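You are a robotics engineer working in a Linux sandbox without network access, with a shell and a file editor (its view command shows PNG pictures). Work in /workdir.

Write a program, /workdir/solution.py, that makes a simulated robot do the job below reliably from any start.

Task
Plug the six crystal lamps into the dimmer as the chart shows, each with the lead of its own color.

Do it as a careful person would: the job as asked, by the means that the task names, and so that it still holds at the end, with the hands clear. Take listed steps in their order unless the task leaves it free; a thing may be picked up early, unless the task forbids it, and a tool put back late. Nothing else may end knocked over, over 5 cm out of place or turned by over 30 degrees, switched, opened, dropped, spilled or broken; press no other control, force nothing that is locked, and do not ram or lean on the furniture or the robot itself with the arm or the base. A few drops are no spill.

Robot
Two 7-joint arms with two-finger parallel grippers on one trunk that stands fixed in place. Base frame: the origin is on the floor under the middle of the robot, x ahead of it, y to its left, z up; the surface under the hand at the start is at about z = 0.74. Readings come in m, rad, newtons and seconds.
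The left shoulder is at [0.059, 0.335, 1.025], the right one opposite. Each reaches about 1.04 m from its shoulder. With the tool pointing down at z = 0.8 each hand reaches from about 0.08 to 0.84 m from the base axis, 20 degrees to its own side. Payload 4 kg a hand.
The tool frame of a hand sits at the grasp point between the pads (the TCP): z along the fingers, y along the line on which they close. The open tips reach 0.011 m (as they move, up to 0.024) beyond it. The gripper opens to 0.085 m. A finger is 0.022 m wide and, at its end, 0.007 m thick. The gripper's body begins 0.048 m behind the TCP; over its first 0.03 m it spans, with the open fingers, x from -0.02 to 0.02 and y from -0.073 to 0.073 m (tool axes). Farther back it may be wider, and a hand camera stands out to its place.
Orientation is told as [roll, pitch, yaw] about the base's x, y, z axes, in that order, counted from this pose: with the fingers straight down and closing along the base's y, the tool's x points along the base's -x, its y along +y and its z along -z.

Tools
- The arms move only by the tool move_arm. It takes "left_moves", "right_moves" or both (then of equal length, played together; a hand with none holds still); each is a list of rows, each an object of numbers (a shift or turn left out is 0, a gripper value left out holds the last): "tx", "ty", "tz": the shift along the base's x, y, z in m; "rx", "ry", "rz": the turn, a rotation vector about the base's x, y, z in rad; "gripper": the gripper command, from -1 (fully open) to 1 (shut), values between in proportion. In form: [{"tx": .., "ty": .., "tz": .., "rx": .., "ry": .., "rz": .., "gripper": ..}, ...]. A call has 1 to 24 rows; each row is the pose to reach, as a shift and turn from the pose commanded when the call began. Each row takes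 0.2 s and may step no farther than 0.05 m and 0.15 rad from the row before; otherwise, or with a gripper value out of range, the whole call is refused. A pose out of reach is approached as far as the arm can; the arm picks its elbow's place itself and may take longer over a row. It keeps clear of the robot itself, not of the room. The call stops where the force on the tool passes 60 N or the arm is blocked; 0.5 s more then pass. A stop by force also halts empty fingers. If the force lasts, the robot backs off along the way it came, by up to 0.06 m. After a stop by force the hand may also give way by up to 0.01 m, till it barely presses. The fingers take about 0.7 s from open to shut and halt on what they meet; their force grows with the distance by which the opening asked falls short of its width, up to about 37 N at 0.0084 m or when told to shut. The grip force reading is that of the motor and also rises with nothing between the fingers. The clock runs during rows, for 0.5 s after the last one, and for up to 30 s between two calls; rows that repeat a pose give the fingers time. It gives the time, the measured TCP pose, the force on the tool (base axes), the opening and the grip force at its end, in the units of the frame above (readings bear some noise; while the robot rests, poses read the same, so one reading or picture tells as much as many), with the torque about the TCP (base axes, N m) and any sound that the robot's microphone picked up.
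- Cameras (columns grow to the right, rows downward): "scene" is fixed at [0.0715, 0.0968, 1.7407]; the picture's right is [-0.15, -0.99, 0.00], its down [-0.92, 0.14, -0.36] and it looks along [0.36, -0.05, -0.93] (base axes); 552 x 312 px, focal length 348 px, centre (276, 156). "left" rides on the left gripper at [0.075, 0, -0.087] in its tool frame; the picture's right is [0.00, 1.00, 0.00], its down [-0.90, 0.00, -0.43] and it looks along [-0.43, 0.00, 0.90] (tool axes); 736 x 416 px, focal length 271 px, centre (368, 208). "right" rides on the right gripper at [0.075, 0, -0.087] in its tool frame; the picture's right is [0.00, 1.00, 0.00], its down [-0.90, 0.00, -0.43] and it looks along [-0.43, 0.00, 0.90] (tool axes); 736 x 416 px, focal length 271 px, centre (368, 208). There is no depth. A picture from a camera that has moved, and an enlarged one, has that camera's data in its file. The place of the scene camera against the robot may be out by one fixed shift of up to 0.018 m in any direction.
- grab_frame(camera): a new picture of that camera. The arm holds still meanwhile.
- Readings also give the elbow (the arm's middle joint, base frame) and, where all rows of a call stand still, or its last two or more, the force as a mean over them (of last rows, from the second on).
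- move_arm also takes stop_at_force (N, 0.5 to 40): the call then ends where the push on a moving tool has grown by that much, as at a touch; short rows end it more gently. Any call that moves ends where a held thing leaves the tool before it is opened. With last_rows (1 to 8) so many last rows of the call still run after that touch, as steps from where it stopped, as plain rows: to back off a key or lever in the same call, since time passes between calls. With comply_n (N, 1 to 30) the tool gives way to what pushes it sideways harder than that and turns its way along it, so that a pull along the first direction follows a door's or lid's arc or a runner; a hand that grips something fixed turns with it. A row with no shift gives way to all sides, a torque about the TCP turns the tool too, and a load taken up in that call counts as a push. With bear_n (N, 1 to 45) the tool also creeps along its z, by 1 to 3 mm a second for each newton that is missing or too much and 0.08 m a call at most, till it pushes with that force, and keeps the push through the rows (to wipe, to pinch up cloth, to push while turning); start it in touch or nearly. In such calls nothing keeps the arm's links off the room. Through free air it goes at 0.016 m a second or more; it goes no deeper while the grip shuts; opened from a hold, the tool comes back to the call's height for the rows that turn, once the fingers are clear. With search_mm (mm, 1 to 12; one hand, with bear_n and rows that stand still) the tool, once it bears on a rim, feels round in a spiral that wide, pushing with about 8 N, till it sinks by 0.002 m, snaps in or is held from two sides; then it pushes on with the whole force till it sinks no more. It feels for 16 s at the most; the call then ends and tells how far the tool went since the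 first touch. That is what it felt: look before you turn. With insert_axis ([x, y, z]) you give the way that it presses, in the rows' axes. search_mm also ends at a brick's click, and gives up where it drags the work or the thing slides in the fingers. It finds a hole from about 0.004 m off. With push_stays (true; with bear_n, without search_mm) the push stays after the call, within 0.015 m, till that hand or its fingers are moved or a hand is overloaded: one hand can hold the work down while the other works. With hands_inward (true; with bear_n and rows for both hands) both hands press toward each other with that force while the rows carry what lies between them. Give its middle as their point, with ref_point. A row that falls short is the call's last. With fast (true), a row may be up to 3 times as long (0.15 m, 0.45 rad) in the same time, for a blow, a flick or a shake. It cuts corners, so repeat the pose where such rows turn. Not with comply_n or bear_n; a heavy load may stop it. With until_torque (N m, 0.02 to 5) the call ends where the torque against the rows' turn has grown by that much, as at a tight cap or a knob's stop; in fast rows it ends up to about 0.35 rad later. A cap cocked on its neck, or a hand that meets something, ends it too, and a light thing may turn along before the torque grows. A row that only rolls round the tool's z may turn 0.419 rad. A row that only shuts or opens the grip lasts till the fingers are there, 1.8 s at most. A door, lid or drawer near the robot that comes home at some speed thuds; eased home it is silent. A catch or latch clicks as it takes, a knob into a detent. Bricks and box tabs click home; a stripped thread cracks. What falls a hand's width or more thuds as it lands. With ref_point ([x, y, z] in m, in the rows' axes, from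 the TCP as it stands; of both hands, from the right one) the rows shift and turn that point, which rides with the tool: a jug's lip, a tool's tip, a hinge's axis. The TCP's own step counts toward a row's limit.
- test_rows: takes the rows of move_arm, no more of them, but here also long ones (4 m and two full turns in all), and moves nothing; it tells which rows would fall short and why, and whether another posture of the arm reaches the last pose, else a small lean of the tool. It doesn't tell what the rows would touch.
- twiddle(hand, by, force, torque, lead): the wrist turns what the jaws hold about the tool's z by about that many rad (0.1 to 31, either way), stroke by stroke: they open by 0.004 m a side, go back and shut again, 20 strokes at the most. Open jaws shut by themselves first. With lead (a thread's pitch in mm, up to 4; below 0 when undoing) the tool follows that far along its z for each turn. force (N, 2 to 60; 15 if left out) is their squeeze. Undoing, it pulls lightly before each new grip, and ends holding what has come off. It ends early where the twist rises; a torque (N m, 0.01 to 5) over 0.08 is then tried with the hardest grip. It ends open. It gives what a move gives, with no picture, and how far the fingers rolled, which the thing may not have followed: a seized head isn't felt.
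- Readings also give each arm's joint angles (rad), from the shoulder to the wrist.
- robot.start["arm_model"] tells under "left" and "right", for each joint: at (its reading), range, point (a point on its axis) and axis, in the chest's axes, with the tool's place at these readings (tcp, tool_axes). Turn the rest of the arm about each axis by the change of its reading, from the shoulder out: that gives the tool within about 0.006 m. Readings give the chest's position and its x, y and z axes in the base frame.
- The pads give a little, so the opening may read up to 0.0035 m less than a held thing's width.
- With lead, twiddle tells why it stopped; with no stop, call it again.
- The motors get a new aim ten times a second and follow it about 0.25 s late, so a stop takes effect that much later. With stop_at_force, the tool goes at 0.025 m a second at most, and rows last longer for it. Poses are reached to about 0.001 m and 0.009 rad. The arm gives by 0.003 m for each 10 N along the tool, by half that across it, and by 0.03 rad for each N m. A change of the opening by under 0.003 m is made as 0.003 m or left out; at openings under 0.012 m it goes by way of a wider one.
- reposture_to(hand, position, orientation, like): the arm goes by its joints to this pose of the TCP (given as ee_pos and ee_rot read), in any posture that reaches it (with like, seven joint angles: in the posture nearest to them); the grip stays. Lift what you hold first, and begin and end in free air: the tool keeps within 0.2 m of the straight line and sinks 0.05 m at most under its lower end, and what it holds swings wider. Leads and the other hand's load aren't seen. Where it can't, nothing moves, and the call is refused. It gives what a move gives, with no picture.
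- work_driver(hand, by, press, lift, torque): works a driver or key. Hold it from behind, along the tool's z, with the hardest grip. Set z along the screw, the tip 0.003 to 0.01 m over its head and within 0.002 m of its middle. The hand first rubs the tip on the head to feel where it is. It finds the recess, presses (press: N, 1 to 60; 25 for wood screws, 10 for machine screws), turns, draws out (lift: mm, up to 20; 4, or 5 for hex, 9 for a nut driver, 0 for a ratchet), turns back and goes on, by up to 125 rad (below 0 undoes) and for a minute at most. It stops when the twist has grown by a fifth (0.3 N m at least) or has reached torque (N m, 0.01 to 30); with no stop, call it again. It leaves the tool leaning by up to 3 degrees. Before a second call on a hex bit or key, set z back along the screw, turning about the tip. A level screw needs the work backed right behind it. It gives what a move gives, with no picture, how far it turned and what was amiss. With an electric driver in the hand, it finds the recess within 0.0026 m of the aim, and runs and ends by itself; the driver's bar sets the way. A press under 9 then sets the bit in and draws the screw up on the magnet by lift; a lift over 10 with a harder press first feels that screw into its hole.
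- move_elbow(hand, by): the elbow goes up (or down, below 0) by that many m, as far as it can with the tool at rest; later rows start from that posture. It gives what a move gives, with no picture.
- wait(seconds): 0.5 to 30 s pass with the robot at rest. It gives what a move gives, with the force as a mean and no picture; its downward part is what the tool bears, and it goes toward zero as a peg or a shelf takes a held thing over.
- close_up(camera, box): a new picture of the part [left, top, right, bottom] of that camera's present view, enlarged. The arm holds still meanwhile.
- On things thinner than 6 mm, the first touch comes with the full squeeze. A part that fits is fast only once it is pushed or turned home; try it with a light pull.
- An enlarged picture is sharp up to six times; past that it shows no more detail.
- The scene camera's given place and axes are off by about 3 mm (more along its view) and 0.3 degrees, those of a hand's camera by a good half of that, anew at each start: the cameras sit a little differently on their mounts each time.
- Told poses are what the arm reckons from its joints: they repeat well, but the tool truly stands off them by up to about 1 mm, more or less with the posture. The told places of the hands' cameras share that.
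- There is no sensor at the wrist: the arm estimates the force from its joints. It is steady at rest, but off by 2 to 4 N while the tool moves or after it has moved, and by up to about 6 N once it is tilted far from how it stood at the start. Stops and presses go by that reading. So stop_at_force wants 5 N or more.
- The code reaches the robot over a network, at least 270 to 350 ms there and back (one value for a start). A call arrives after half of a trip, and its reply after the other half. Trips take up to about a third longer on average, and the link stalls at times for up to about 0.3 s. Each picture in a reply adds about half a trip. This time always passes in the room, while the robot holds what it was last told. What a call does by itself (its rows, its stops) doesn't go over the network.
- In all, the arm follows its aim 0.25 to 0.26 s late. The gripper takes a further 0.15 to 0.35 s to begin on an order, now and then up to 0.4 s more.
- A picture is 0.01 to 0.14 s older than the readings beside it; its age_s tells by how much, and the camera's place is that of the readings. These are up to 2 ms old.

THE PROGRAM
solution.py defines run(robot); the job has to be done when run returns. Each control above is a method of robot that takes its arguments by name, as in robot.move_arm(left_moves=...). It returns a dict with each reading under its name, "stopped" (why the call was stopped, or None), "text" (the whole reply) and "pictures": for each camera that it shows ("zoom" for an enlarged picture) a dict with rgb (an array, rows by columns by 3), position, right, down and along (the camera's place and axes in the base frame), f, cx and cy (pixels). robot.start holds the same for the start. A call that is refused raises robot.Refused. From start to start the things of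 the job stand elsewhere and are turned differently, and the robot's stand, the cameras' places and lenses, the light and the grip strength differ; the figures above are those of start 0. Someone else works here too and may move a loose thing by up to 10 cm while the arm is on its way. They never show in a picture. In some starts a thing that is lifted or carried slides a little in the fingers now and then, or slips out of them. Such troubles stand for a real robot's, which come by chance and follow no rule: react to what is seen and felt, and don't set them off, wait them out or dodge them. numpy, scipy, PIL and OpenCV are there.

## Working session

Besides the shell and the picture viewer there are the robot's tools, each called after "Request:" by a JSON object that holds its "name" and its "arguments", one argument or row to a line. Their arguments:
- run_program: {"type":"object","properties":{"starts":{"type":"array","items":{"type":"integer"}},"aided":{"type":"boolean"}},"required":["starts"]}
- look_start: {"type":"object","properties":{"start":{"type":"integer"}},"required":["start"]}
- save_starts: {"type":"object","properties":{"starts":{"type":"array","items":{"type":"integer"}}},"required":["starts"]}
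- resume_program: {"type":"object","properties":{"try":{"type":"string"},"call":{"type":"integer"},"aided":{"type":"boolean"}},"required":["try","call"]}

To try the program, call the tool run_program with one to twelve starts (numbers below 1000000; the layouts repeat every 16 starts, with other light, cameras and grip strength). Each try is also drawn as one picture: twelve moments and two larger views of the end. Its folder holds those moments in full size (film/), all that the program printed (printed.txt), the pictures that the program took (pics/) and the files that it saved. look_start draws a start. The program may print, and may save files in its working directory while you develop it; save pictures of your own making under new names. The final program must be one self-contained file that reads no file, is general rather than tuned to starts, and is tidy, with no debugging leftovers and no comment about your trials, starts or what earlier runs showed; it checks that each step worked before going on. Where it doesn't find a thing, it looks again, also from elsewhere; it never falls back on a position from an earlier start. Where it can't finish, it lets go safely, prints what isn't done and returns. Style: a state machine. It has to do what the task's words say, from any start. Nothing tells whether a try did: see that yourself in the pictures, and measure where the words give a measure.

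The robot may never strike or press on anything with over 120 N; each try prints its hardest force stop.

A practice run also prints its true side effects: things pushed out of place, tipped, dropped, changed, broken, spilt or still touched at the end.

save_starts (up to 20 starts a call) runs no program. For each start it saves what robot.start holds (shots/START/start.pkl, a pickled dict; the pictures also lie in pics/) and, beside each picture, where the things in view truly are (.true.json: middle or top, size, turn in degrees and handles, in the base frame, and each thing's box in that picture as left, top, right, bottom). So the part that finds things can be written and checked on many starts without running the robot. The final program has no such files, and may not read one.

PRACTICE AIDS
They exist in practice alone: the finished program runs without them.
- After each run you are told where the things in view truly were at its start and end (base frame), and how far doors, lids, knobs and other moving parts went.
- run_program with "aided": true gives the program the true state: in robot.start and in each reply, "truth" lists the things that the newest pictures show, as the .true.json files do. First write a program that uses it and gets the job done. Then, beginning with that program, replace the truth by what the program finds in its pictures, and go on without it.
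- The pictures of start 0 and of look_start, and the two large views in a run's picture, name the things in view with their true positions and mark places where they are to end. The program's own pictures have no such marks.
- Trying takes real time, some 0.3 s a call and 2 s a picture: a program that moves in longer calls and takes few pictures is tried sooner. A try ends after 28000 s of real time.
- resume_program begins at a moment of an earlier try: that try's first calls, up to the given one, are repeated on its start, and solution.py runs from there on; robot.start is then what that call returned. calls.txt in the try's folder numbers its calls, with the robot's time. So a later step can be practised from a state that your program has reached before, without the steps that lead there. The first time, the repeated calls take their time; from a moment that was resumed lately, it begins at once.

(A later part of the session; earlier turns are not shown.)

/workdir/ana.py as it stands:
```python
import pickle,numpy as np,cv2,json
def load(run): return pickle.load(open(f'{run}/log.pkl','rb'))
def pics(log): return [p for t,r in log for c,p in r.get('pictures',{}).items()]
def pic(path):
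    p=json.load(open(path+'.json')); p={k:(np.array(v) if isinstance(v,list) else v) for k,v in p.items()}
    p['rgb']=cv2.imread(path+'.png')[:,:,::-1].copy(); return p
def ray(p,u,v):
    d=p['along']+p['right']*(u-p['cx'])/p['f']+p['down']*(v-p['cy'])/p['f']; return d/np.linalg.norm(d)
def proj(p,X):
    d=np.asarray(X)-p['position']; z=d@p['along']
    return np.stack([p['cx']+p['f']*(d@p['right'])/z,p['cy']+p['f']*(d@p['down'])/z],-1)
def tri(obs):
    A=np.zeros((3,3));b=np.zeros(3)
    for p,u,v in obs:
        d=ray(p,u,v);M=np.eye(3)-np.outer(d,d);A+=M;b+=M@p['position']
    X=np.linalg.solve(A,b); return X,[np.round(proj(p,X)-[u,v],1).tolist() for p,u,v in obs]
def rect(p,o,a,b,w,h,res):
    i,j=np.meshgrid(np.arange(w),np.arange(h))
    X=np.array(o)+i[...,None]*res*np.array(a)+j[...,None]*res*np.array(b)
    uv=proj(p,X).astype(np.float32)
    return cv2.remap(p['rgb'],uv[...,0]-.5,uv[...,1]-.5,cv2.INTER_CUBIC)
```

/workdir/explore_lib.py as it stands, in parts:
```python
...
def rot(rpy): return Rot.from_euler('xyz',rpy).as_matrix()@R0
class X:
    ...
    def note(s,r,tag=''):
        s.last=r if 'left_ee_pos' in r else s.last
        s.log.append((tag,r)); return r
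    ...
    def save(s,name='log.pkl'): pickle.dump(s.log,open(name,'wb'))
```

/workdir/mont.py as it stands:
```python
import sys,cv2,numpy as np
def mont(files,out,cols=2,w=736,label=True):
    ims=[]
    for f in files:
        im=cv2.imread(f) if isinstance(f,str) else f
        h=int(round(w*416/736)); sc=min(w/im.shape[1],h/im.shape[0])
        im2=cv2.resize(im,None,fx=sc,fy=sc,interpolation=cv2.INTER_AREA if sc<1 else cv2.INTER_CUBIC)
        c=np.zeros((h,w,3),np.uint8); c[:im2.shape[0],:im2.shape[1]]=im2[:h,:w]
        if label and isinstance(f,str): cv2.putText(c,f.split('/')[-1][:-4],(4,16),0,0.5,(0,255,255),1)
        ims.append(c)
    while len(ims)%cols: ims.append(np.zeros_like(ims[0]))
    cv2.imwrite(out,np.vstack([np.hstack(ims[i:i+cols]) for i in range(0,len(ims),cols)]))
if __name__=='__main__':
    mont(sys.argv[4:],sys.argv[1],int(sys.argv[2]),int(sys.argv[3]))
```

View /workdir/runs/005_start0/film.png

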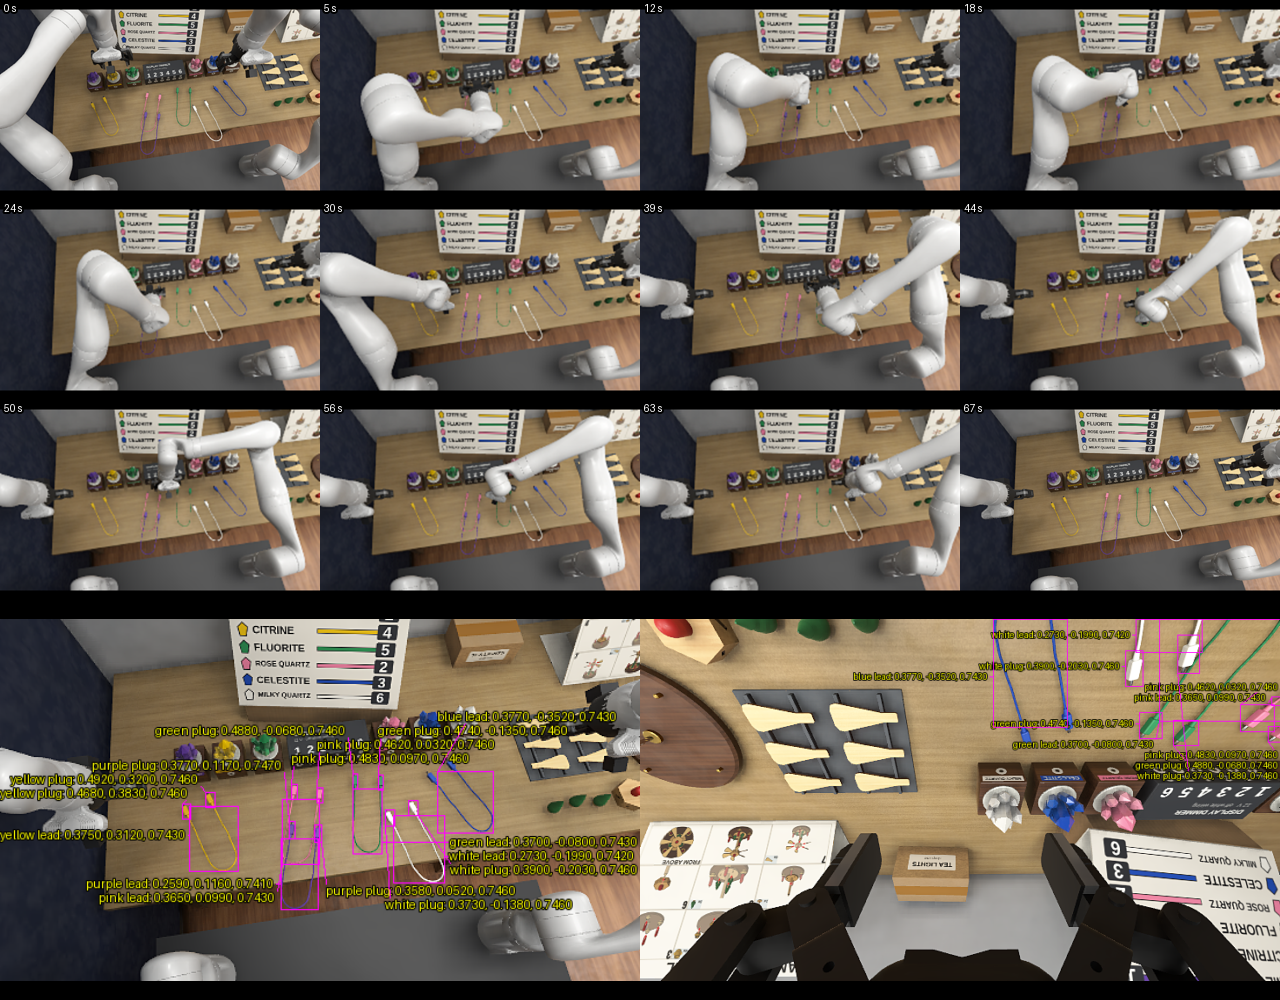

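```bash
cd /workdir
cat > ba.py <<'EOF'
from ana import *
from scipy.optimize import least_squares
from scipy.spatial.transform import Rotation as Rot
from scipy.ndimage import map_coordinates
import sys
def gray(p): return p['rgb'].astype(np.float32).mean(2)
def blobs(p):
    g=cv2.GaussianBlur(gray(p),(0,0),0.6); out=[]
    for th in (50,70,90,110,130,150):
        cs,h=cv2.findContours((g>th).astype(np.uint8),cv2.RETR_CCOMP,cv2.CHAIN_APPROX_NONE)
        for c,hh in zip(cs,h[0]):
            if hh[3]<0 and hh[2]>=0 and 25<len(c)<300:
                e=cv2.fitEllipse(c); A=cv2.contourArea(c)
                if abs(A/(np.pi*e[1][0]*e[1][1]/4)-1)<0.03:
                    hc=cs[hh[2]][:,0].mean(0)
                    if np.linalg.norm(hc-e[0])<0.15*min(e[1]) and cv2.contourArea(cs[hh[2]])<0.3*A and all(np.hypot(e[0][0]-o[0],e[0][1]-o[1])>4 for o in out): out.append((e[0][0]+.5,e[0][1]+.5))
    return out
def refine(p,u,v,x0):
    g=gray(p); d=ray(p,u,v); X=p['position']+d*(x0-p['position'][0])/d[0]
    for it in range(3):
        an=np.linspace(0,2*np.pi,48,endpoint=False); rr=np.arange(0.005,0.0135,0.0001)
        P=X+rr[None,:,None]*np.stack([0*an,np.cos(an),np.sin(an)],-1)[:,None]
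        uv=proj(p,P); I=map_coordinates(g,[uv[...,1]-.5,uv[...,0]-.5],order=3)
        G=-np.gradient(I,axis=1); k=G.argmax(1); 
        w=np.clip(G-0.5*G.max(1,keepdims=True),0,None); r=(w*rr).sum(1)/w.sum(1)
        A=np.c_[np.ones(48),np.cos(an),np.sin(an)]; s=np.linalg.lstsq(A,r,rcond=None)[0]; X=X+[0,s[1],s[2]]
    return proj(p,X),X,s[0],np.std(r-A@s)
if __name__=='__main__':
  for s,x0 in ((0,0.547),(1,0.505),(4,0.56)):
    L=load(f'runs/005_start{s}')
    for hand in ('left','right'):
        obs=[]
        for t,r in L:
            if t=='shot' and r['hand']==hand:
                p=r['pictures'][hand]
                for u,v in blobs(p):
                    uv,X,rad,sd=refine(p,u,v,x0)
                    if sd<0.0003 and abs(X[2]-0.768)<0.015 and 0.007<rad<0.012: obs.append((p,uv,X,rad))
        ys=[];ids=[]
        for o in obs:
            k=[i for i,y in enumerate(ys) if abs(y-o[2][1])<0.013]
            if not k: ys.append(o[2][1]);k=[len(ys)-1]
            ids.append(k[0])
        keep=[i for i in range(len(obs)) if ids.count(ids[i])>=3]; obs=[obs[i] for i in keep]; ids=[ids[i] for i in keep]
        u=sorted(set(ids),key=lambda i:ys[i]); ids=[u.index(i) for i in ids]; ys=[ys[i] for i in u]
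        for mode in (0,6,8):
            def res(q):
                c=np.zeros(8); c[:mode]=q[:mode]; X=q[mode:].reshape(-1,3); out=[]
                Rm=Rot.from_rotvec(c[3:6]).as_matrix()
                for (p,uv,_,_),i in zip(obs,ids):
                    B=np.c_[p['right'],p['down'],p['along']]
                    d=Rm.T@(B.T@(X[i]-p['position'])-c[:3]); n=d[:2]/d[2]; n=n*(1+c[7]*(n@n))
                    out.append(np.array([p['cx'],p['cy']])+p['f']*(1+c[6])*n-uv)
                return np.ravel(out)
            q0=np.r_[np.zeros(mode),np.ravel([[x0,y,0.768] for y in ys])]
            r=least_squares(res,q0,x_scale=0.001,loss='soft_l1'); X=r.x[mode:].reshape(-1,3)
            print(s,hand,mode,len(obs),'rms',round(np.sqrt(np.mean(r.fun**2)),2),'c',np.round(r.x[:mode]*1000,1),'x,z',np.round(np.median(X,0)[[0,2]],4))
        print('   y',np.round(X[:,1],4),'\n   x',np.round(X[:,0],4),'\n   z',np.round(X[:,2],4),'rad',np.round(np.median([o[3] for o in obs]),5))
EOF
python3 ba.py
```

```text
0 left 0 90 rms 1.19 c [] x,z [0.5494 0.7652]
0 left 6 90 rms 0.25 c [-1.2  1.6 -5.2 -4.5  0.7 -0.8] x,z [0.547  0.7702]
0 left 8 90 rms 0.25 c [-1.2  1.6 -5.5 -4.5  0.7 -0.8  1.5  0.3] x,z [0.5471 0.7702]
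   y [-0.2758 -0.176  -0.0937 -0.0602 -0.0269  0.0061  0.039   0.072   0.1546
  0.2546  0.3547] 
   x [0.5471 0.5473 0.5479 0.5474 0.5467 0.5468 0.547  0.5469 0.5471 0.5473
 0.5474] 
   z [0.77   0.7699 0.7697 0.7699 0.7703 0.7703 0.7702 0.7703 0.7702 0.7702
 0.7702] rad 0.00961
0 right 0 94 rms 0.42 c [] x,z [0.5469 0.7692]
0 right 6 94 rms 0.26 c [-0.3  0.9 -1.3 -1.  -1.9  1.2] x,z [0.547  0.7705]
0 right 8 94 rms 0.25 c [-0.2  0.9 -1.4 -1.1 -1.9  1.1  1.  -0.6] x,z [0.547  0.7706]
   y [-0.3744 -0.2746 -0.1744 -0.0919 -0.0589 -0.0259  0.007   0.0402  0.0734
  0.1559  0.2547] 
   x [0.547  0.547  0.547  0.547  0.5469 0.5467 0.5467 0.5471 0.5472 0.547
 0.546 ] 
   z [0.7703 0.7703 0.7704 0.7705 0.7706 0.7707 0.7708 0.7706 0.7705 0.7708
 0.7714] rad 0.00968
1 left 0 72 rms 0.84 c [] x,z [0.496  0.7708]
1 left 6 72 rms 0.18 c [-1.4 -0.3  2.4  2.  -2.4  1.2] x,z [0.4968 0.7693]
1 left 8 72 rms 0.18 c [-1.4 -0.1  2.   2.2 -2.4  1.2  2.3 -0. ] x,z [0.4968 0.7694]
   y [-0.1426 -0.1097 -0.0768 -0.0436 -0.0107  0.0224  0.1047  0.2048  0.3052] 
   x [0.4968 0.4969 0.497  0.4968 0.4968 0.4967 0.4967 0.4969 0.4972] 
   z [0.7696 0.7695 0.7693 0.7694 0.7694 0.7695 0.7695 0.7693 0.7691] rad 0.01032
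1 right 0 83 rms 0.24 c [] x,z [0.497  0.7697]
1 right 6 83 rms 0.18 c [-0.3 -0.1 -0.4 -1.6 -1.3  1.1] x,z [0.4969 0.77  ]
1 right 8 83 rms 0.17 c [-0.3 -0.  -0.6 -1.6 -1.3  1.1  1.9 -0.8] x,z [0.4969 0.77  ]
   y [-0.3243 -0.2247 -0.1423 -0.1093 -0.0763 -0.0433 -0.0103  0.0228  0.1053
  0.2047] 
   x [0.4968 0.497  0.4971 0.497  0.497  0.4969 0.4969 0.497  0.4969 0.4965] 
   z [0.7706 0.7702 0.77   0.77   0.77   0.77   0.77   0.7699 0.7699 0.7703] rad 0.01019
4 left 0 78 rms 4.32 c [] x,z [0.5457 0.7686]
4 left 6 78 rms 4.16 c [ 1.2  0.9 -0.1 -2.7 -5.4 -0.8] x,z [0.5461 0.7701]
4 left 8 78 rms 3.67 c [ 1.7  0.2  1.6 -2.9 -8.1 -0.7 -3.8 -6.7] x,z [0.5458 0.7694]
   y [-0.1743 -0.0927 -0.0598 -0.0266  0.0061  0.0394  0.0724  0.1549  0.2535
  0.3551] 
   x [0.5432 0.545  0.5453 0.5454 0.5475 0.5476 0.5462 0.5465 0.5452 0.5465] 
   z [0.7715 0.7699 0.7697 0.7696 0.7682 0.7681 0.7691 0.7689 0.7698 0.7691] rad 0.01054
4 right 0 91 rms 0.34 c [] x,z [0.5474 0.7716]
4 right 6 91 rms 0.21 c [-0.2 -1.1  0.6  0.7 -2.  -0.5] x,z [0.5473 0.7702]
4 right 8 91 rms 0.21 c [-0.2 -1.1  1.   0.7 -1.9 -0.5 -1.7 -0.3] x,z [0.5472 0.7701]
   y [-0.3755 -0.2751 -0.1748 -0.0922 -0.0593 -0.0263  0.0068  0.0396  0.0726
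  0.1552  0.2557] 
   x [0.5482 0.548  0.5474 0.5474 0.5473 0.5472 0.5472 0.5469 0.5469 0.5469
 0.547 ] 
   z [0.7699 0.77   0.7703 0.7701 0.7701 0.7701 0.7701 0.7702 0.7702 0.77
 0.7698] rad 0.01039/workdir/ba.py:25: RuntimeWarning: invalid value encountered in divide
  w=np.clip(G-0.5*G.max(1,keepdims=True),0,None); r=(w*rr).sum(1)/w.sum(1)
```

```bash
cd /workdir
cat explore_lib.py - > solution.py <<'EOF'
def run(robot):
    x=X(robot)
    import builtins; pr=builtins.print
    p=np.array([0.5038,0.255,0.7916]); R=rot([0,-0.44,0])
    out=[]
    def go(q,**k):
        builtins.print=lambda *a,**k:None
        r=x.go('left',q,R,**k); builtins.print=pr
        ex=[l for l in r['text'].split('\n') if not (l.startswith(('left_','right_','time','chest')) or 'joints allow' in l)]
        pr(np.round((q-p)*1000,1),np.round((np.array(r['left_ee_pos'])-p)*1000,1),r['left_ft_force'],[t['centre'] for t in r['truth'] if t['name']=='yellow plug'][1],ex)
        return r
    go(p)
    for d in [0.008,0.011,0.014,0.017,0.020,0.023,0.026,0.029,0.032,0.035]:
        r=go(p+[d,0,0],hold=2)
        if abs(r['left_ft_force'][0])>25: break
    x.note(robot.close_up(camera='left',box=[268,140,468,300]))
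    for d in [0.019,0.016,0.013,0.010,0.007,0.004,0.0,-0.005]:
        r=go(p+[d,0,0],hold=2)
    x.save()
EOF
```

```text
(no output)
```

Request:
{"name": "resume_program", "arguments": {
  "try": "003_start0",
  "call": 16,
  "aided": true
}}

```text
start 0: the program ran to its end; ended at 43 s after 20 calls; force stops 0; side effects: yellow lead b is still touched; picture: runs/006_start0/film.png
truly, at the start (base frame, m): yellow lead middle [0.375, 0.312, 0.743]; yellow plug middle [0.468, 0.383, 0.746], turned -69.0 degrees; yellow plug middle [0.492, 0.32, 0.746], turned -69.0 degrees; purple lead middle [0.259, 0.116, 0.741]; purple plug middle [0.377, 0.117, 0.747], turned -106.0 degrees; purple plug middle [0.358, 0.052, 0.746], turned -106.0 degrees; pink lead middle [0.365, 0.099, 0.743]; pink plug middle [0.483, 0.097, 0.746], turned -107.0 degrees; pink plug middle [0.462, 0.032, 0.746], turned -108.0 degrees; green lead middle [0.37, -0.08, 0.743]; green plug middle [0.474, -0.135, 0.746], turned -101.0 degrees; green plug middle [0.488, -0.068, 0.746], turned -101.0 degrees; white lead middle [0.273, -0.199, 0.742]; white plug middle [0.39, -0.203, 0.746], turned -75.0 degrees; white plug middle [0.373, -0.138, 0.746], turned -75.0 degrees; blue lead middle [0.377, -0.352, 0.743]
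truly, at the end (base frame, m): yellow lead middle [0.384, 0.289, 0.748]; yellow plug middle [0.468, 0.383, 0.746], turned -68.0 degrees; yellow plug middle [0.51, 0.255, 0.77], turned -90.0 degrees; purple lead middle [0.259, 0.116, 0.741]; purple plug middle [0.377, 0.117, 0.747], turned -106.0 degrees; purple plug middle [0.358, 0.052, 0.746], turned -106.0 degrees; pink lead middle [0.365, 0.099, 0.743]; pink plug middle [0.483, 0.097, 0.746], turned -107.0 degrees; pink plug middle [0.462, 0.032, 0.746], turned -108.0 degrees; green lead middle [0.37, -0.08, 0.743]; green plug middle [0.474, -0.135, 0.746], turned -101.0 degrees; green plug middle [0.488, -0.068, 0.746], turned -101.0 degrees; white lead middle [0.273, -0.199, 0.742]; white plug middle [0.39, -0.203, 0.746], turned -75.0 degrees; white plug middle [0.373, -0.138, 0.746], turned -75.0 degrees; blue lead middle [0.377, -0.352, 0.743]
[0. 0. 0.] [0.5 0.4 0.2] [1.3, 0.9, -2.4] [0.516, 0.255, 0.77] []
[8. 0. 0.] [ 8.1 -0.4  0.2] [2.0, -0.1, 0.2] [0.524, 0.255, 0.77] []
[11.  0.  0.] [10.5 -0.5  0. ] [-0.7, -0.1, 0.1] [0.526, 0.255, 0.77] []
[14.  0.  0.] [12.6  0.1  0.3] [-2.8, 0.8, 0.9] [0.528, 0.255, 0.77] []
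[17.  0.  0.] [13.4  0.   0.3] [-5.7, 1.1, 1.9] [0.529, 0.255, 0.77] []
[20.  0.  0.] [15.9  0.2  0.4] [-6.5, 2.6, 1.7] [0.531, 0.255, 0.77] []
[23.  0.  0.] [18.5  0.   0.4] [-7.6, 2.6, 2.3] [0.534, 0.255, 0.77] ['heard: snap']
[26.  0.  0.] [18.5  0.1  0.5] [-14.1, 1.9, 4.1] [0.534, 0.255, 0.77] []
[29.  0.  0.] [18.6  0.1  0.5] [-17.6, 2.4, 5.6] [0.534, 0.255, 0.77] []
[32.  0.  0.] [18.8  0.   0.3] [-22.6, 2.3, 7.3] [0.534, 0.255, 0.77] []
[35.  0.  0.] [19.   0.   0.1] [-27.5, 1.5, 11.1] [0.534, 0.255, 0.77] []
[19.  0.  0.] [18.7 -0.1 -0.4] [-0.8, 0.9, -1.8] [0.534, 0.255, 0.77] []
[16.  0.  0.] [18.5 -0.2 -0.5] [4.0, 2.1, -2.6] [0.534, 0.255, 0.77] []
[13.  0.  0.] [18.4 -0.1 -0.6] [9.8, 1.7, -6.6] [0.533, 0.255, 0.77] []
[10.  0.  0.] [14.9 -0.1 -0.8] [11.7, 3.7, -5.9] [0.53, 0.255, 0.769] []
[7. 0. 0.] [ 7.4 -0.4  0.2] [2.7, 0.6, -0.9] [0.522, 0.255, 0.77] ['heard: pop']
[4. 0. 0.] [ 4.6 -1.   0.2] [2.5, 1.7, -1.7] [0.52, 0.254, 0.77] []
[0. 0. 0.] [ 0.  -0.2 -0.3] [2.8, 1.3, -1.0] [0.515, 0.255, 0.77] []
[-5.  0.  0.] [-4.8 -0.4  0.6] [2.9, 1.6, -0.5] [0.51, 0.255, 0.77] []
```

```bash
cd /workdir
cat explore_lib.py - > solution.py <<'EOF'
def run(robot):
    x=X(robot)
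    import builtins; pr=builtins.print
    p=np.array([0.5038,0.255,0.7916]); R0_=rot([0,-0.44,0])
    tip=np.array([0.538,0.255,0.770])
    def go(q,R=R0_,show=False,**k):
        builtins.print=lambda *a,**k:None
        r=x.go('left',q,R,**k); builtins.print=pr
        ex=[l for l in r['text'].split('\n') if not (l.startswith(('left_','right_','time','chest')) or 'joints allow' in l)]
        if show: pr(show,np.round((np.array(r['left_ee_pos'])-p)*1000,1),r['left_ft_force'],[t['centre'] for t in r['truth'] if t['name']=='yellow plug'][1],ex,r['time'],[k for k in r if not k.startswith(('left','right','chest'))] if 'snap' in str(ex) and show[0]=='(0,0' else '')
        return r
    go(p)
    for dy,dz,yaw,pit in [(0,0,0,0),(1,0,0,0),(2,0,0,0),(3,0,0,0),(-1,0,0,0),(-2,0,0,0),(0,1,0,0),(0,2,0,0),(0,-1,0,0),(0,-2,0,0),(0,0,4,0),(0,0,8,0),(0,0,0,4),(0,0,0,8),(0,0,0,-8)]:
        Q=Rot.from_euler('yz',[pit,yaw],degrees=True).as_matrix()
        q=tip+Q@(p-tip)+np.array([0,dy,dz])/1000; R=Q@R0_
        go(q,R); go(q+[0.006,0,0],R)
        go(q+[0.030,0,0],R,show=str((dy,dz,yaw,pit)),step=0.003)
        go(q-[0.005,0,0],R,step=0.004)
    q=p+[0.006,0.003,-0.002]; go(q)
    r=robot.move_arm(left_moves=[{}]*3,bear_n=15,search_mm=5,insert_axis=[1,0,0]); pr([l for l in r['text'].split('\n') if not l.startswith(('right','chest'))]); pr(list(r))
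    x.save()
EOF
```

```text
(no output)
```

Request:
{"name": "resume_program", "arguments": {
  "try": "003_start0",
  "call": 16,
  "aided": true
}}

```text
start 0: the program ran to its end; ended at 136 s after 63 calls; force stops 0; side effects: yellow lead b is still touched; picture: runs/007_start0/film.png
truly, at the start (base frame, m): yellow lead middle [0.375, 0.312, 0.743]; yellow plug middle [0.468, 0.383, 0.746], turned -69.0 degrees; yellow plug middle [0.492, 0.32, 0.746], turned -69.0 degrees; purple lead middle [0.259, 0.116, 0.741]; purple plug middle [0.377, 0.117, 0.747], turned -106.0 degrees; purple plug middle [0.358, 0.052, 0.746], turned -106.0 degrees; pink lead middle [0.365, 0.099, 0.743]; pink plug middle [0.483, 0.097, 0.746], turned -107.0 degrees; pink plug middle [0.462, 0.032, 0.746], turned -108.0 degrees; green lead middle [0.37, -0.08, 0.743]; green plug middle [0.474, -0.135, 0.746], turned -101.0 degrees; green plug middle [0.488, -0.068, 0.746], turned -101.0 degrees; white lead middle [0.273, -0.199, 0.742]; white plug middle [0.39, -0.203, 0.746], turned -75.0 degrees; white plug middle [0.373, -0.138, 0.746], turned -75.0 degrees; blue lead middle [0.377, -0.352, 0.743]
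truly, at the end (base frame, m): yellow lead middle [0.399, 0.284, 0.748]; yellow plug middle [0.469, 0.383, 0.746], turned -62.0 degrees; yellow plug middle [0.534, 0.255, 0.77], turned -90.0 degrees; purple lead middle [0.259, 0.116, 0.741]; purple plug middle [0.377, 0.117, 0.747], turned -106.0 degrees; purple plug middle [0.358, 0.052, 0.746], turned -106.0 degrees; pink lead middle [0.365, 0.099, 0.743]; pink plug middle [0.483, 0.097, 0.746], turned -107.0 degrees; pink plug middle [0.462, 0.032, 0.746], turned -108.0 degrees; green lead middle [0.37, -0.08, 0.743]; green plug middle [0.474, -0.135, 0.746], turned -101.0 degrees; green plug middle [0.488, -0.068, 0.746], turned -101.0 degrees; white lead middle [0.273, -0.199, 0.742]; white plug middle [0.39, -0.203, 0.746], turned -75.0 degrees; white plug middle [0.373, -0.138, 0.746], turned -75.0 degrees; blue lead middle [0.377, -0.352, 0.743]
8.8 -0.2  0.8] [-19.5, 0.6, 6.4] [0.534, 0.255, 0.77] ['heard: snap'] 21.4 
(1, 0, 0, 0) [18.8  0.   0.1] [-19.9, -0.3, 5.7] [0.534, 0.255, 0.77] ['heard: snap'] 28.7 
(2, 0, 0, 0) [19.   0.   0.2] [-20.8, 0.2, 6.2] [0.534, 0.255, 0.77] ['heard: snap'] 36.0 
(3, 0, 0, 0) [18.9  0.4  0. ] [-20.6, -1.3, 6.9] [0.534, 0.255, 0.77] ['heard: snap'] 43.3 
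(-1, 0, 0, 0) [18.9 -0.1  0.2] [-19.4, 0.8, 8.8] [0.534, 0.255, 0.77] ['heard: snap'] 50.8 
(-2, 0, 0, 0) [19.1 -0.3  0.2] [-17.4, 3.0, 7.5] [0.534, 0.255, 0.77] ['heard: snap'] 58.1 
(0, 1, 0, 0) [18.9  0.   0.2] [-19.4, 0.5, 4.3] [0.534, 0.255, 0.77] ['heard: snap'] 65.5 
(0, 2, 0, 0) [19.2 -0.1  0.1] [-16.6, 1.0, 2.5] [0.534, 0.255, 0.77] ['heard: snap'] 72.8 
(0, -1, 0, 0) [20.3 -0.1 -1.7] [-15.4, 1.3, 4.2] [0.533, 0.255, 0.769] ['heard: snap'] 80.2 
(0, -2, 0, 0) [20.3 -0.1 -1.7] [-15.8, 1.2, 6.9] [0.533, 0.255, 0.769] ['heard: snap'] 87.5 
(0, 0, 4, 0) [18.5 -2.1 -1.5] [-18.1, 0.2, 3.0] [0.532, 0.254, 0.769] [] 94.8 
(0, 0, 8, 0) [16.7 -4.3 -0.7] [-23.2, -0.1, 5.9] [0.53, 0.252, 0.77] [] 102.1 
(0, 0, 0, 4) [21.8  0.2  1. ] [-16.6, 1.6, 4.5] [0.533, 0.255, 0.771] ['heard: snap'] 110.0 
(0, 0, 0, 8) [20.1 -0.1  3.2] [-22.1, 1.1, 5.7] [0.53, 0.255, 0.772] [] 119.0 
(0, 0, 0, -8) [13.8 -0.2 -5.4] [-19.5, -1.5, 8.0] [0.53, 0.255, 0.767] [] 127.0 
['time: 135.5', 'left_ee_pos: [0.5248, 0.2552, 0.791]', 'left_ee_rot: [-0.007, -0.394, 0.0]', 'left_ft_force: [1.0, 0.3, -3.5]', 'left_mean force: [-5.3, 0.01, 1.03]', 'left_moment: [-0.14, 0.25, 0.12]', 'left_finger_gap: 0.0129', 'left_finger_force: 36.6', 'left_joint angles: [0.319, 0.609, 0.157, 2.169, 0.752, -0.026, 2.18]', 'left_elbow: [0.2909, 0.2589, 1.369]', "left joints allow a turn about the tool's z of: [3.142, -6.283]", 'the left tool went since the first touch: [0.009, -0.0012, 0.0017]', 'heard: snap', 'stopped in row 3 (left hand): it sank and bears again, or is held from two sides; the commanded pose is now the measured one']
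['stopped', 'text', 'time', 'left_ee_pos', 'left_ee_rot', 'left_ft_force', 'left_mean force', 'left_moment', 'left_finger_gap', 'left_finger_force', 'left_joint angles', 'left_elbow', 'right_ee_pos', 'right_ee_rot', 'right_ft_force', 'right_mean force', 'right_moment', 'right_finger_gap', 'right_finger_force', 'right_joint angles', 'right_elbow', "left joints allow a turn about the tool's z of", 'the left tool went since the first touch', 'chest position', 'chest axes', 'heard', 'stopped in row 3 (left hand)', 'truth', 'pictures']
```

Request:
{"name": "save_starts", "arguments": {
  "starts": [16,17,18,19,20,21,22,23,24,25,26,27,28,29,30,31,32,33,34,35]
}}

```text
shots/16: start.pkl, pics/000_scene.true.json, pics/000_right.true.json, pics/000_left.true.json
shots/17: start.pkl, pics/000_scene.true.json, pics/000_right.true.json, pics/000_left.true.json
shots/18: start.pkl, pics/000_scene.true.json, pics/000_right.true.json, pics/000_left.true.json
shots/19: start.pkl, pics/000_scene.true.json, pics/000_right.true.json, pics/000_left.true.json
shots/20: start.pkl, pics/000_scene.true.json, pics/000_right.true.json, pics/000_left.true.json
shots/21: start.pkl, pics/000_scene.true.json, pics/000_right.true.json, pics/000_left.true.json
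shots/22: start.pkl, pics/000_scene.true.json, pics/000_right.true.json, pics/000_left.true.json
shots/23: start.pkl, pics/000_scene.true.json, pics/000_right.true.json, pics/000_left.true.json
shots/24: start.pkl, pics/000_scene.true.json, pics/000_right.true.json, pics/000_left.true.json
shots/25: start.pkl, pics/000_scene.true.json, pics/000_right.true.json, pics/000_left.true.json
shots/26: start.pkl, pics/000_scene.true.json, pics/000_right.true.json, pics/000_left.true.json
shots/27: start.pkl, pics/000_scene.true.json, pics/000_right.true.json, pics/000_left.true.json
shots/28: start.pkl, pics/000_scene.true.json, pics/000_right.true.json, pics/000_left.true.json
shots/29: start.pkl, pics/000_scene.true.json, pics/000_right.true.json, pics/000_left.true.json
shots/30: start.pkl, pics/000_scene.true.json, pics/000_right.true.json, pics/000_left.true.json
shots/31: start.pkl, pics/000_scene.true.json, pics/000_right.true.json, pics/000_left.true.json
shots/32: start.pkl, pics/000_scene.true.json, pics/000_right.true.json, pics/000_left.true.json
shots/33: start.pkl, pics/000_scene.true.json, pics/000_right.true.json, pics/000_left.true.json
shots/34: start.pkl, pics/000_scene.true.json, pics/000_right.true.json, pics/000_left.true.json
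shots/35: start.pkl, pics/000_scene.true.json, pics/000_right.true.json, pics/000_left.true.json
```

```bash
cd /workdir
cat > col.py <<'EOF'
from ana import *
import glob,collections
rows=collections.defaultdict(list); woods=[]
for f in sorted(glob.glob('shots/*/start.pkl'),key=lambda f:int(f.split('/')[1])):
    s=int(f.split('/')[1]); d=pickle.load(open(f,'rb'))
    if s<16: print(s,d['left_joint angles'],d['right_joint angles'])
    for c in ('left','right'):
        p=d['pictures'][c]
        im=rect(p,[0.28,p['position'][1]-0.15,0.74],[0,1,0],[1,0,0],150,100,0.002).reshape(-1,3); im=im[im.sum(1)>0]
        wood=np.median(im,0); woods.append(np.r_[wood,p['f']])
        for t in json.load(open(f'shots/{s}/pics/000_{c}.true.json'))['things']:
            if 'plug' in t['name']:
                u,v=proj(p,np.array(t['centre'])+[0,0,0.004]).astype(int)
                if 5<u<730 and 5<v<230: 
                    col=np.median(p['rgb'][v-1:v+2,u-1:u+2].reshape(-1,3),0); rows[t['name']].append(np.r_[col,wood])
woods=np.array(woods); print('wood',np.percentile(woods,[0,10,50,90,100],axis=0))
np.set_printoptions(precision=2,suppress=True,linewidth=200)
w=woods; print('wood logs',np.percentile(np.c_[np.log(w[:,0]/w[:,1]),np.log(w[:,2]/w[:,1])],[0,10,50,90,100],axis=0).T)
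for k,v in rows.items():
    v=np.array(v); q=np.log((v[:,:3]+5)/(v[:,3:]+5)); F=np.c_[q[:,0]-q[:,1],q[:,2]-q[:,1],q.mean(1)]
    print(k,len(v),np.median(v[:,:3],0),*np.percentile(F,[1,10,50,90,99],axis=0).T)
EOF
python3 col.py
```

```text
0 [-0.171, 0.469, -0.731, 1.363, 0.311, 1.424, 2.592] [-0.737, 0.476, -1.574, 1.559, 0.478, 1.581, 2.311]
1 [0.367, 0.403, -0.344, 1.194, 0.133, 1.564, 2.457] [-0.67, 0.578, -1.3, 1.588, 0.562, 1.41, 2.461]
2 [0.168, 0.356, -0.496, 1.391, 0.166, 1.435, 2.484] [-0.482, 0.297, -1.107, 1.485, 0.264, 1.52, 2.52]
3 [-0.698, 0.567, -1.159, 1.436, 0.518, 1.468, 2.69] [-0.166, 0.326, -0.845, 1.401, 0.243, 1.52, 2.478]
4 [-0.152, 0.202, -0.623, 1.511, 0.119, 1.466, 2.667] [0.08, 0.316, -0.553, 1.365, 0.164, 1.506, 2.519]
5 [-0.145, 0.513, -0.757, 1.361, 0.349, 1.401, 2.536] [-0.12, 0.335, -0.777, 1.485, 0.232, 1.415, 2.473]
6 [-0.138, 0.529, -0.77, 1.356, 0.363, 1.4, 2.515] [-0.342, 0.515, -0.991, 1.372, 0.426, 1.478, 2.515]
7 [-0.438, 0.665, -1.234, 1.48, 0.627, 1.438, 2.332] [-0.208, 0.3, -0.81, 1.546, 0.22, 1.388, 2.524]
8 [-0.068, 0.428, -0.55, 1.353, 0.22, 1.419, 2.674] [-0.227, 0.518, -0.874, 1.342, 0.393, 1.457, 2.517]
9 [-0.18, 0.243, -0.7, 1.56, 0.159, 1.395, 2.609] [-0.162, 0.559, -0.81, 1.412, 0.405, 1.342, 2.48]
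10 [-0.038, 0.183, -0.48, 1.496, 0.086, 1.48, 2.702] [-0.328, 0.339, -0.988, 1.545, 0.283, 1.41, 2.463]
11 [0.066, 0.332, -0.602, 1.326, 0.185, 1.539, 2.494] [-0.199, 0.291, -0.819, 1.449, 0.211, 1.491, 2.529]
12 [-0.454, 0.428, -0.97, 1.412, 0.351, 1.484, 2.634] [0.047, 0.321, -0.593, 1.398, 0.178, 1.477, 2.508]
13 [-0.11, 0.536, -0.721, 1.408, 0.356, 1.328, 2.519] [-0.728, 0.312, -1.342, 1.55, 0.3, 1.522, 2.522]
14 [-0.019, 0.229, -0.52, 1.485, 0.113, 1.459, 2.641] [-0.644, 0.344, -1.302, 1.573, 0.333, 1.477, 2.47]
15 [-0.01, 0.232, -0.522, 1.459, 0.115, 1.482, 2.632] [-0.6, 0.36, -1.281, 1.571, 0.347, 1.47, 2.445]
wood [[138.  114.   83.  270.7]
 [154.  131.   97.3 270.7]
 [173.5 150.5 116.5 270.7]
 [198.  169.9 133.6 270.7]
 [248.  203.  153.  270.7]]
wood logs [[-0.03  0.12  0.15  0.2   0.28]
 [-0.36 -0.3  -0.27 -0.22 -0.16]]
yellow plug 111 [223. 184.  41.] [-0.15 -0.06  0.04  0.07  0.08] [-1.68 -1.62 -1.14 -0.65 -0.32] [-0.58 -0.39 -0.18  0.08  0.25]
purple plug 138 [111.   79.  166.5] [0.01 0.03 0.16 0.26 0.27] [0.64 0.69 0.94 1.1  1.15] [-0.58 -0.42 -0.22  0.11  0.19]
pink plug 144 [252.  162.5 191. ] [-0.07  0.07  0.24  0.38  0.4 ] [0.32 0.35 0.4  0.44 0.46] [0.13 0.22 0.3  0.37 0.4 ]
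green plug 144 [ 91.  173.5 119. ] [-0.91 -0.84 -0.77 -0.69 -0.57] [-0.18 -0.15 -0.11 -0.08 -0.04] [-0.49 -0.26 -0.15 -0.06  0.02]
white plug 137 [250. 248. 246.] [-0.2  -0.16 -0.14 -0.12 -0.08] [0.14 0.2  0.24 0.26 0.29] [-0.09  0.39  0.5   0.58  0.61]
```

```bash
cd /workdir; python3 -c "
from ana import *
from mont import mont
import glob
L=[]
for f in glob.glob('shots/*/start.pkl'):
    s=int(f.split('/')[1]); d=pickle.load(open(f,'rb'))
    for c in ('left','right'):
        p=d['pictures'][c]
        im=rect(p,[0.28,p['position'][1]-0.15,0.74],[0,1,0],[1,0,0],150,100,0.002).reshape(-1,3); im=im[im.sum(1)>0]
        w=np.median(im,0); g=p['rgb'].astype(np.float32).mean(2); n=np.median(np.abs(cv2.Laplacian(g,cv2.CV_32F))[20:150,200:540])
        L.append((w.mean(),np.log(w[0]/w[2]),np.log(w[0]*w[2]/w[1]**2),n,s,c,p))
sel=[]
for k in range(4):
    L.sort(key=lambda a:a[k]); sel+=[L[0],L[-1]]
for a in sel: print(np.round(a[:4],2),a[4:6])
mont([a[6]['rgb'][:,:,::-1] for a in sel],'v/m.png',2,736)
im=cv2.imread('v/m.png'); cv2.imwrite('v/m.png',np.vstack([im[i*416:i*416+260] for i in range(4)]))
"
```

```text
[ 1.12e+02  5.00e-01 -1.10e-01  7.00e+00] (2, 'right')
[ 2.0133e+02  4.8000e-01 -8.0000e-02  5.0000e+00] (20, 'left')
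[ 1.4383e+02  1.3000e-01 -1.9000e-01  6.3300e+00] (3, 'right')
[ 1.20e+02  6.40e-01 -8.00e-02  4.33e+00] (16, 'right')
[ 1.4383e+02  1.3000e-01 -1.9000e-01  6.3300e+00] (3, 'right')
[ 1.4233e+02  3.8000e-01 -5.0000e-02  4.0000e+00] (11, 'left')
[ 1.5767e+02  4.5000e-01 -1.5000e-01  2.0000e+00] (6, 'right')
[ 1.6367e+02  4.1000e-01 -8.0000e-02  1.1670e+01] (15, 'left')
```

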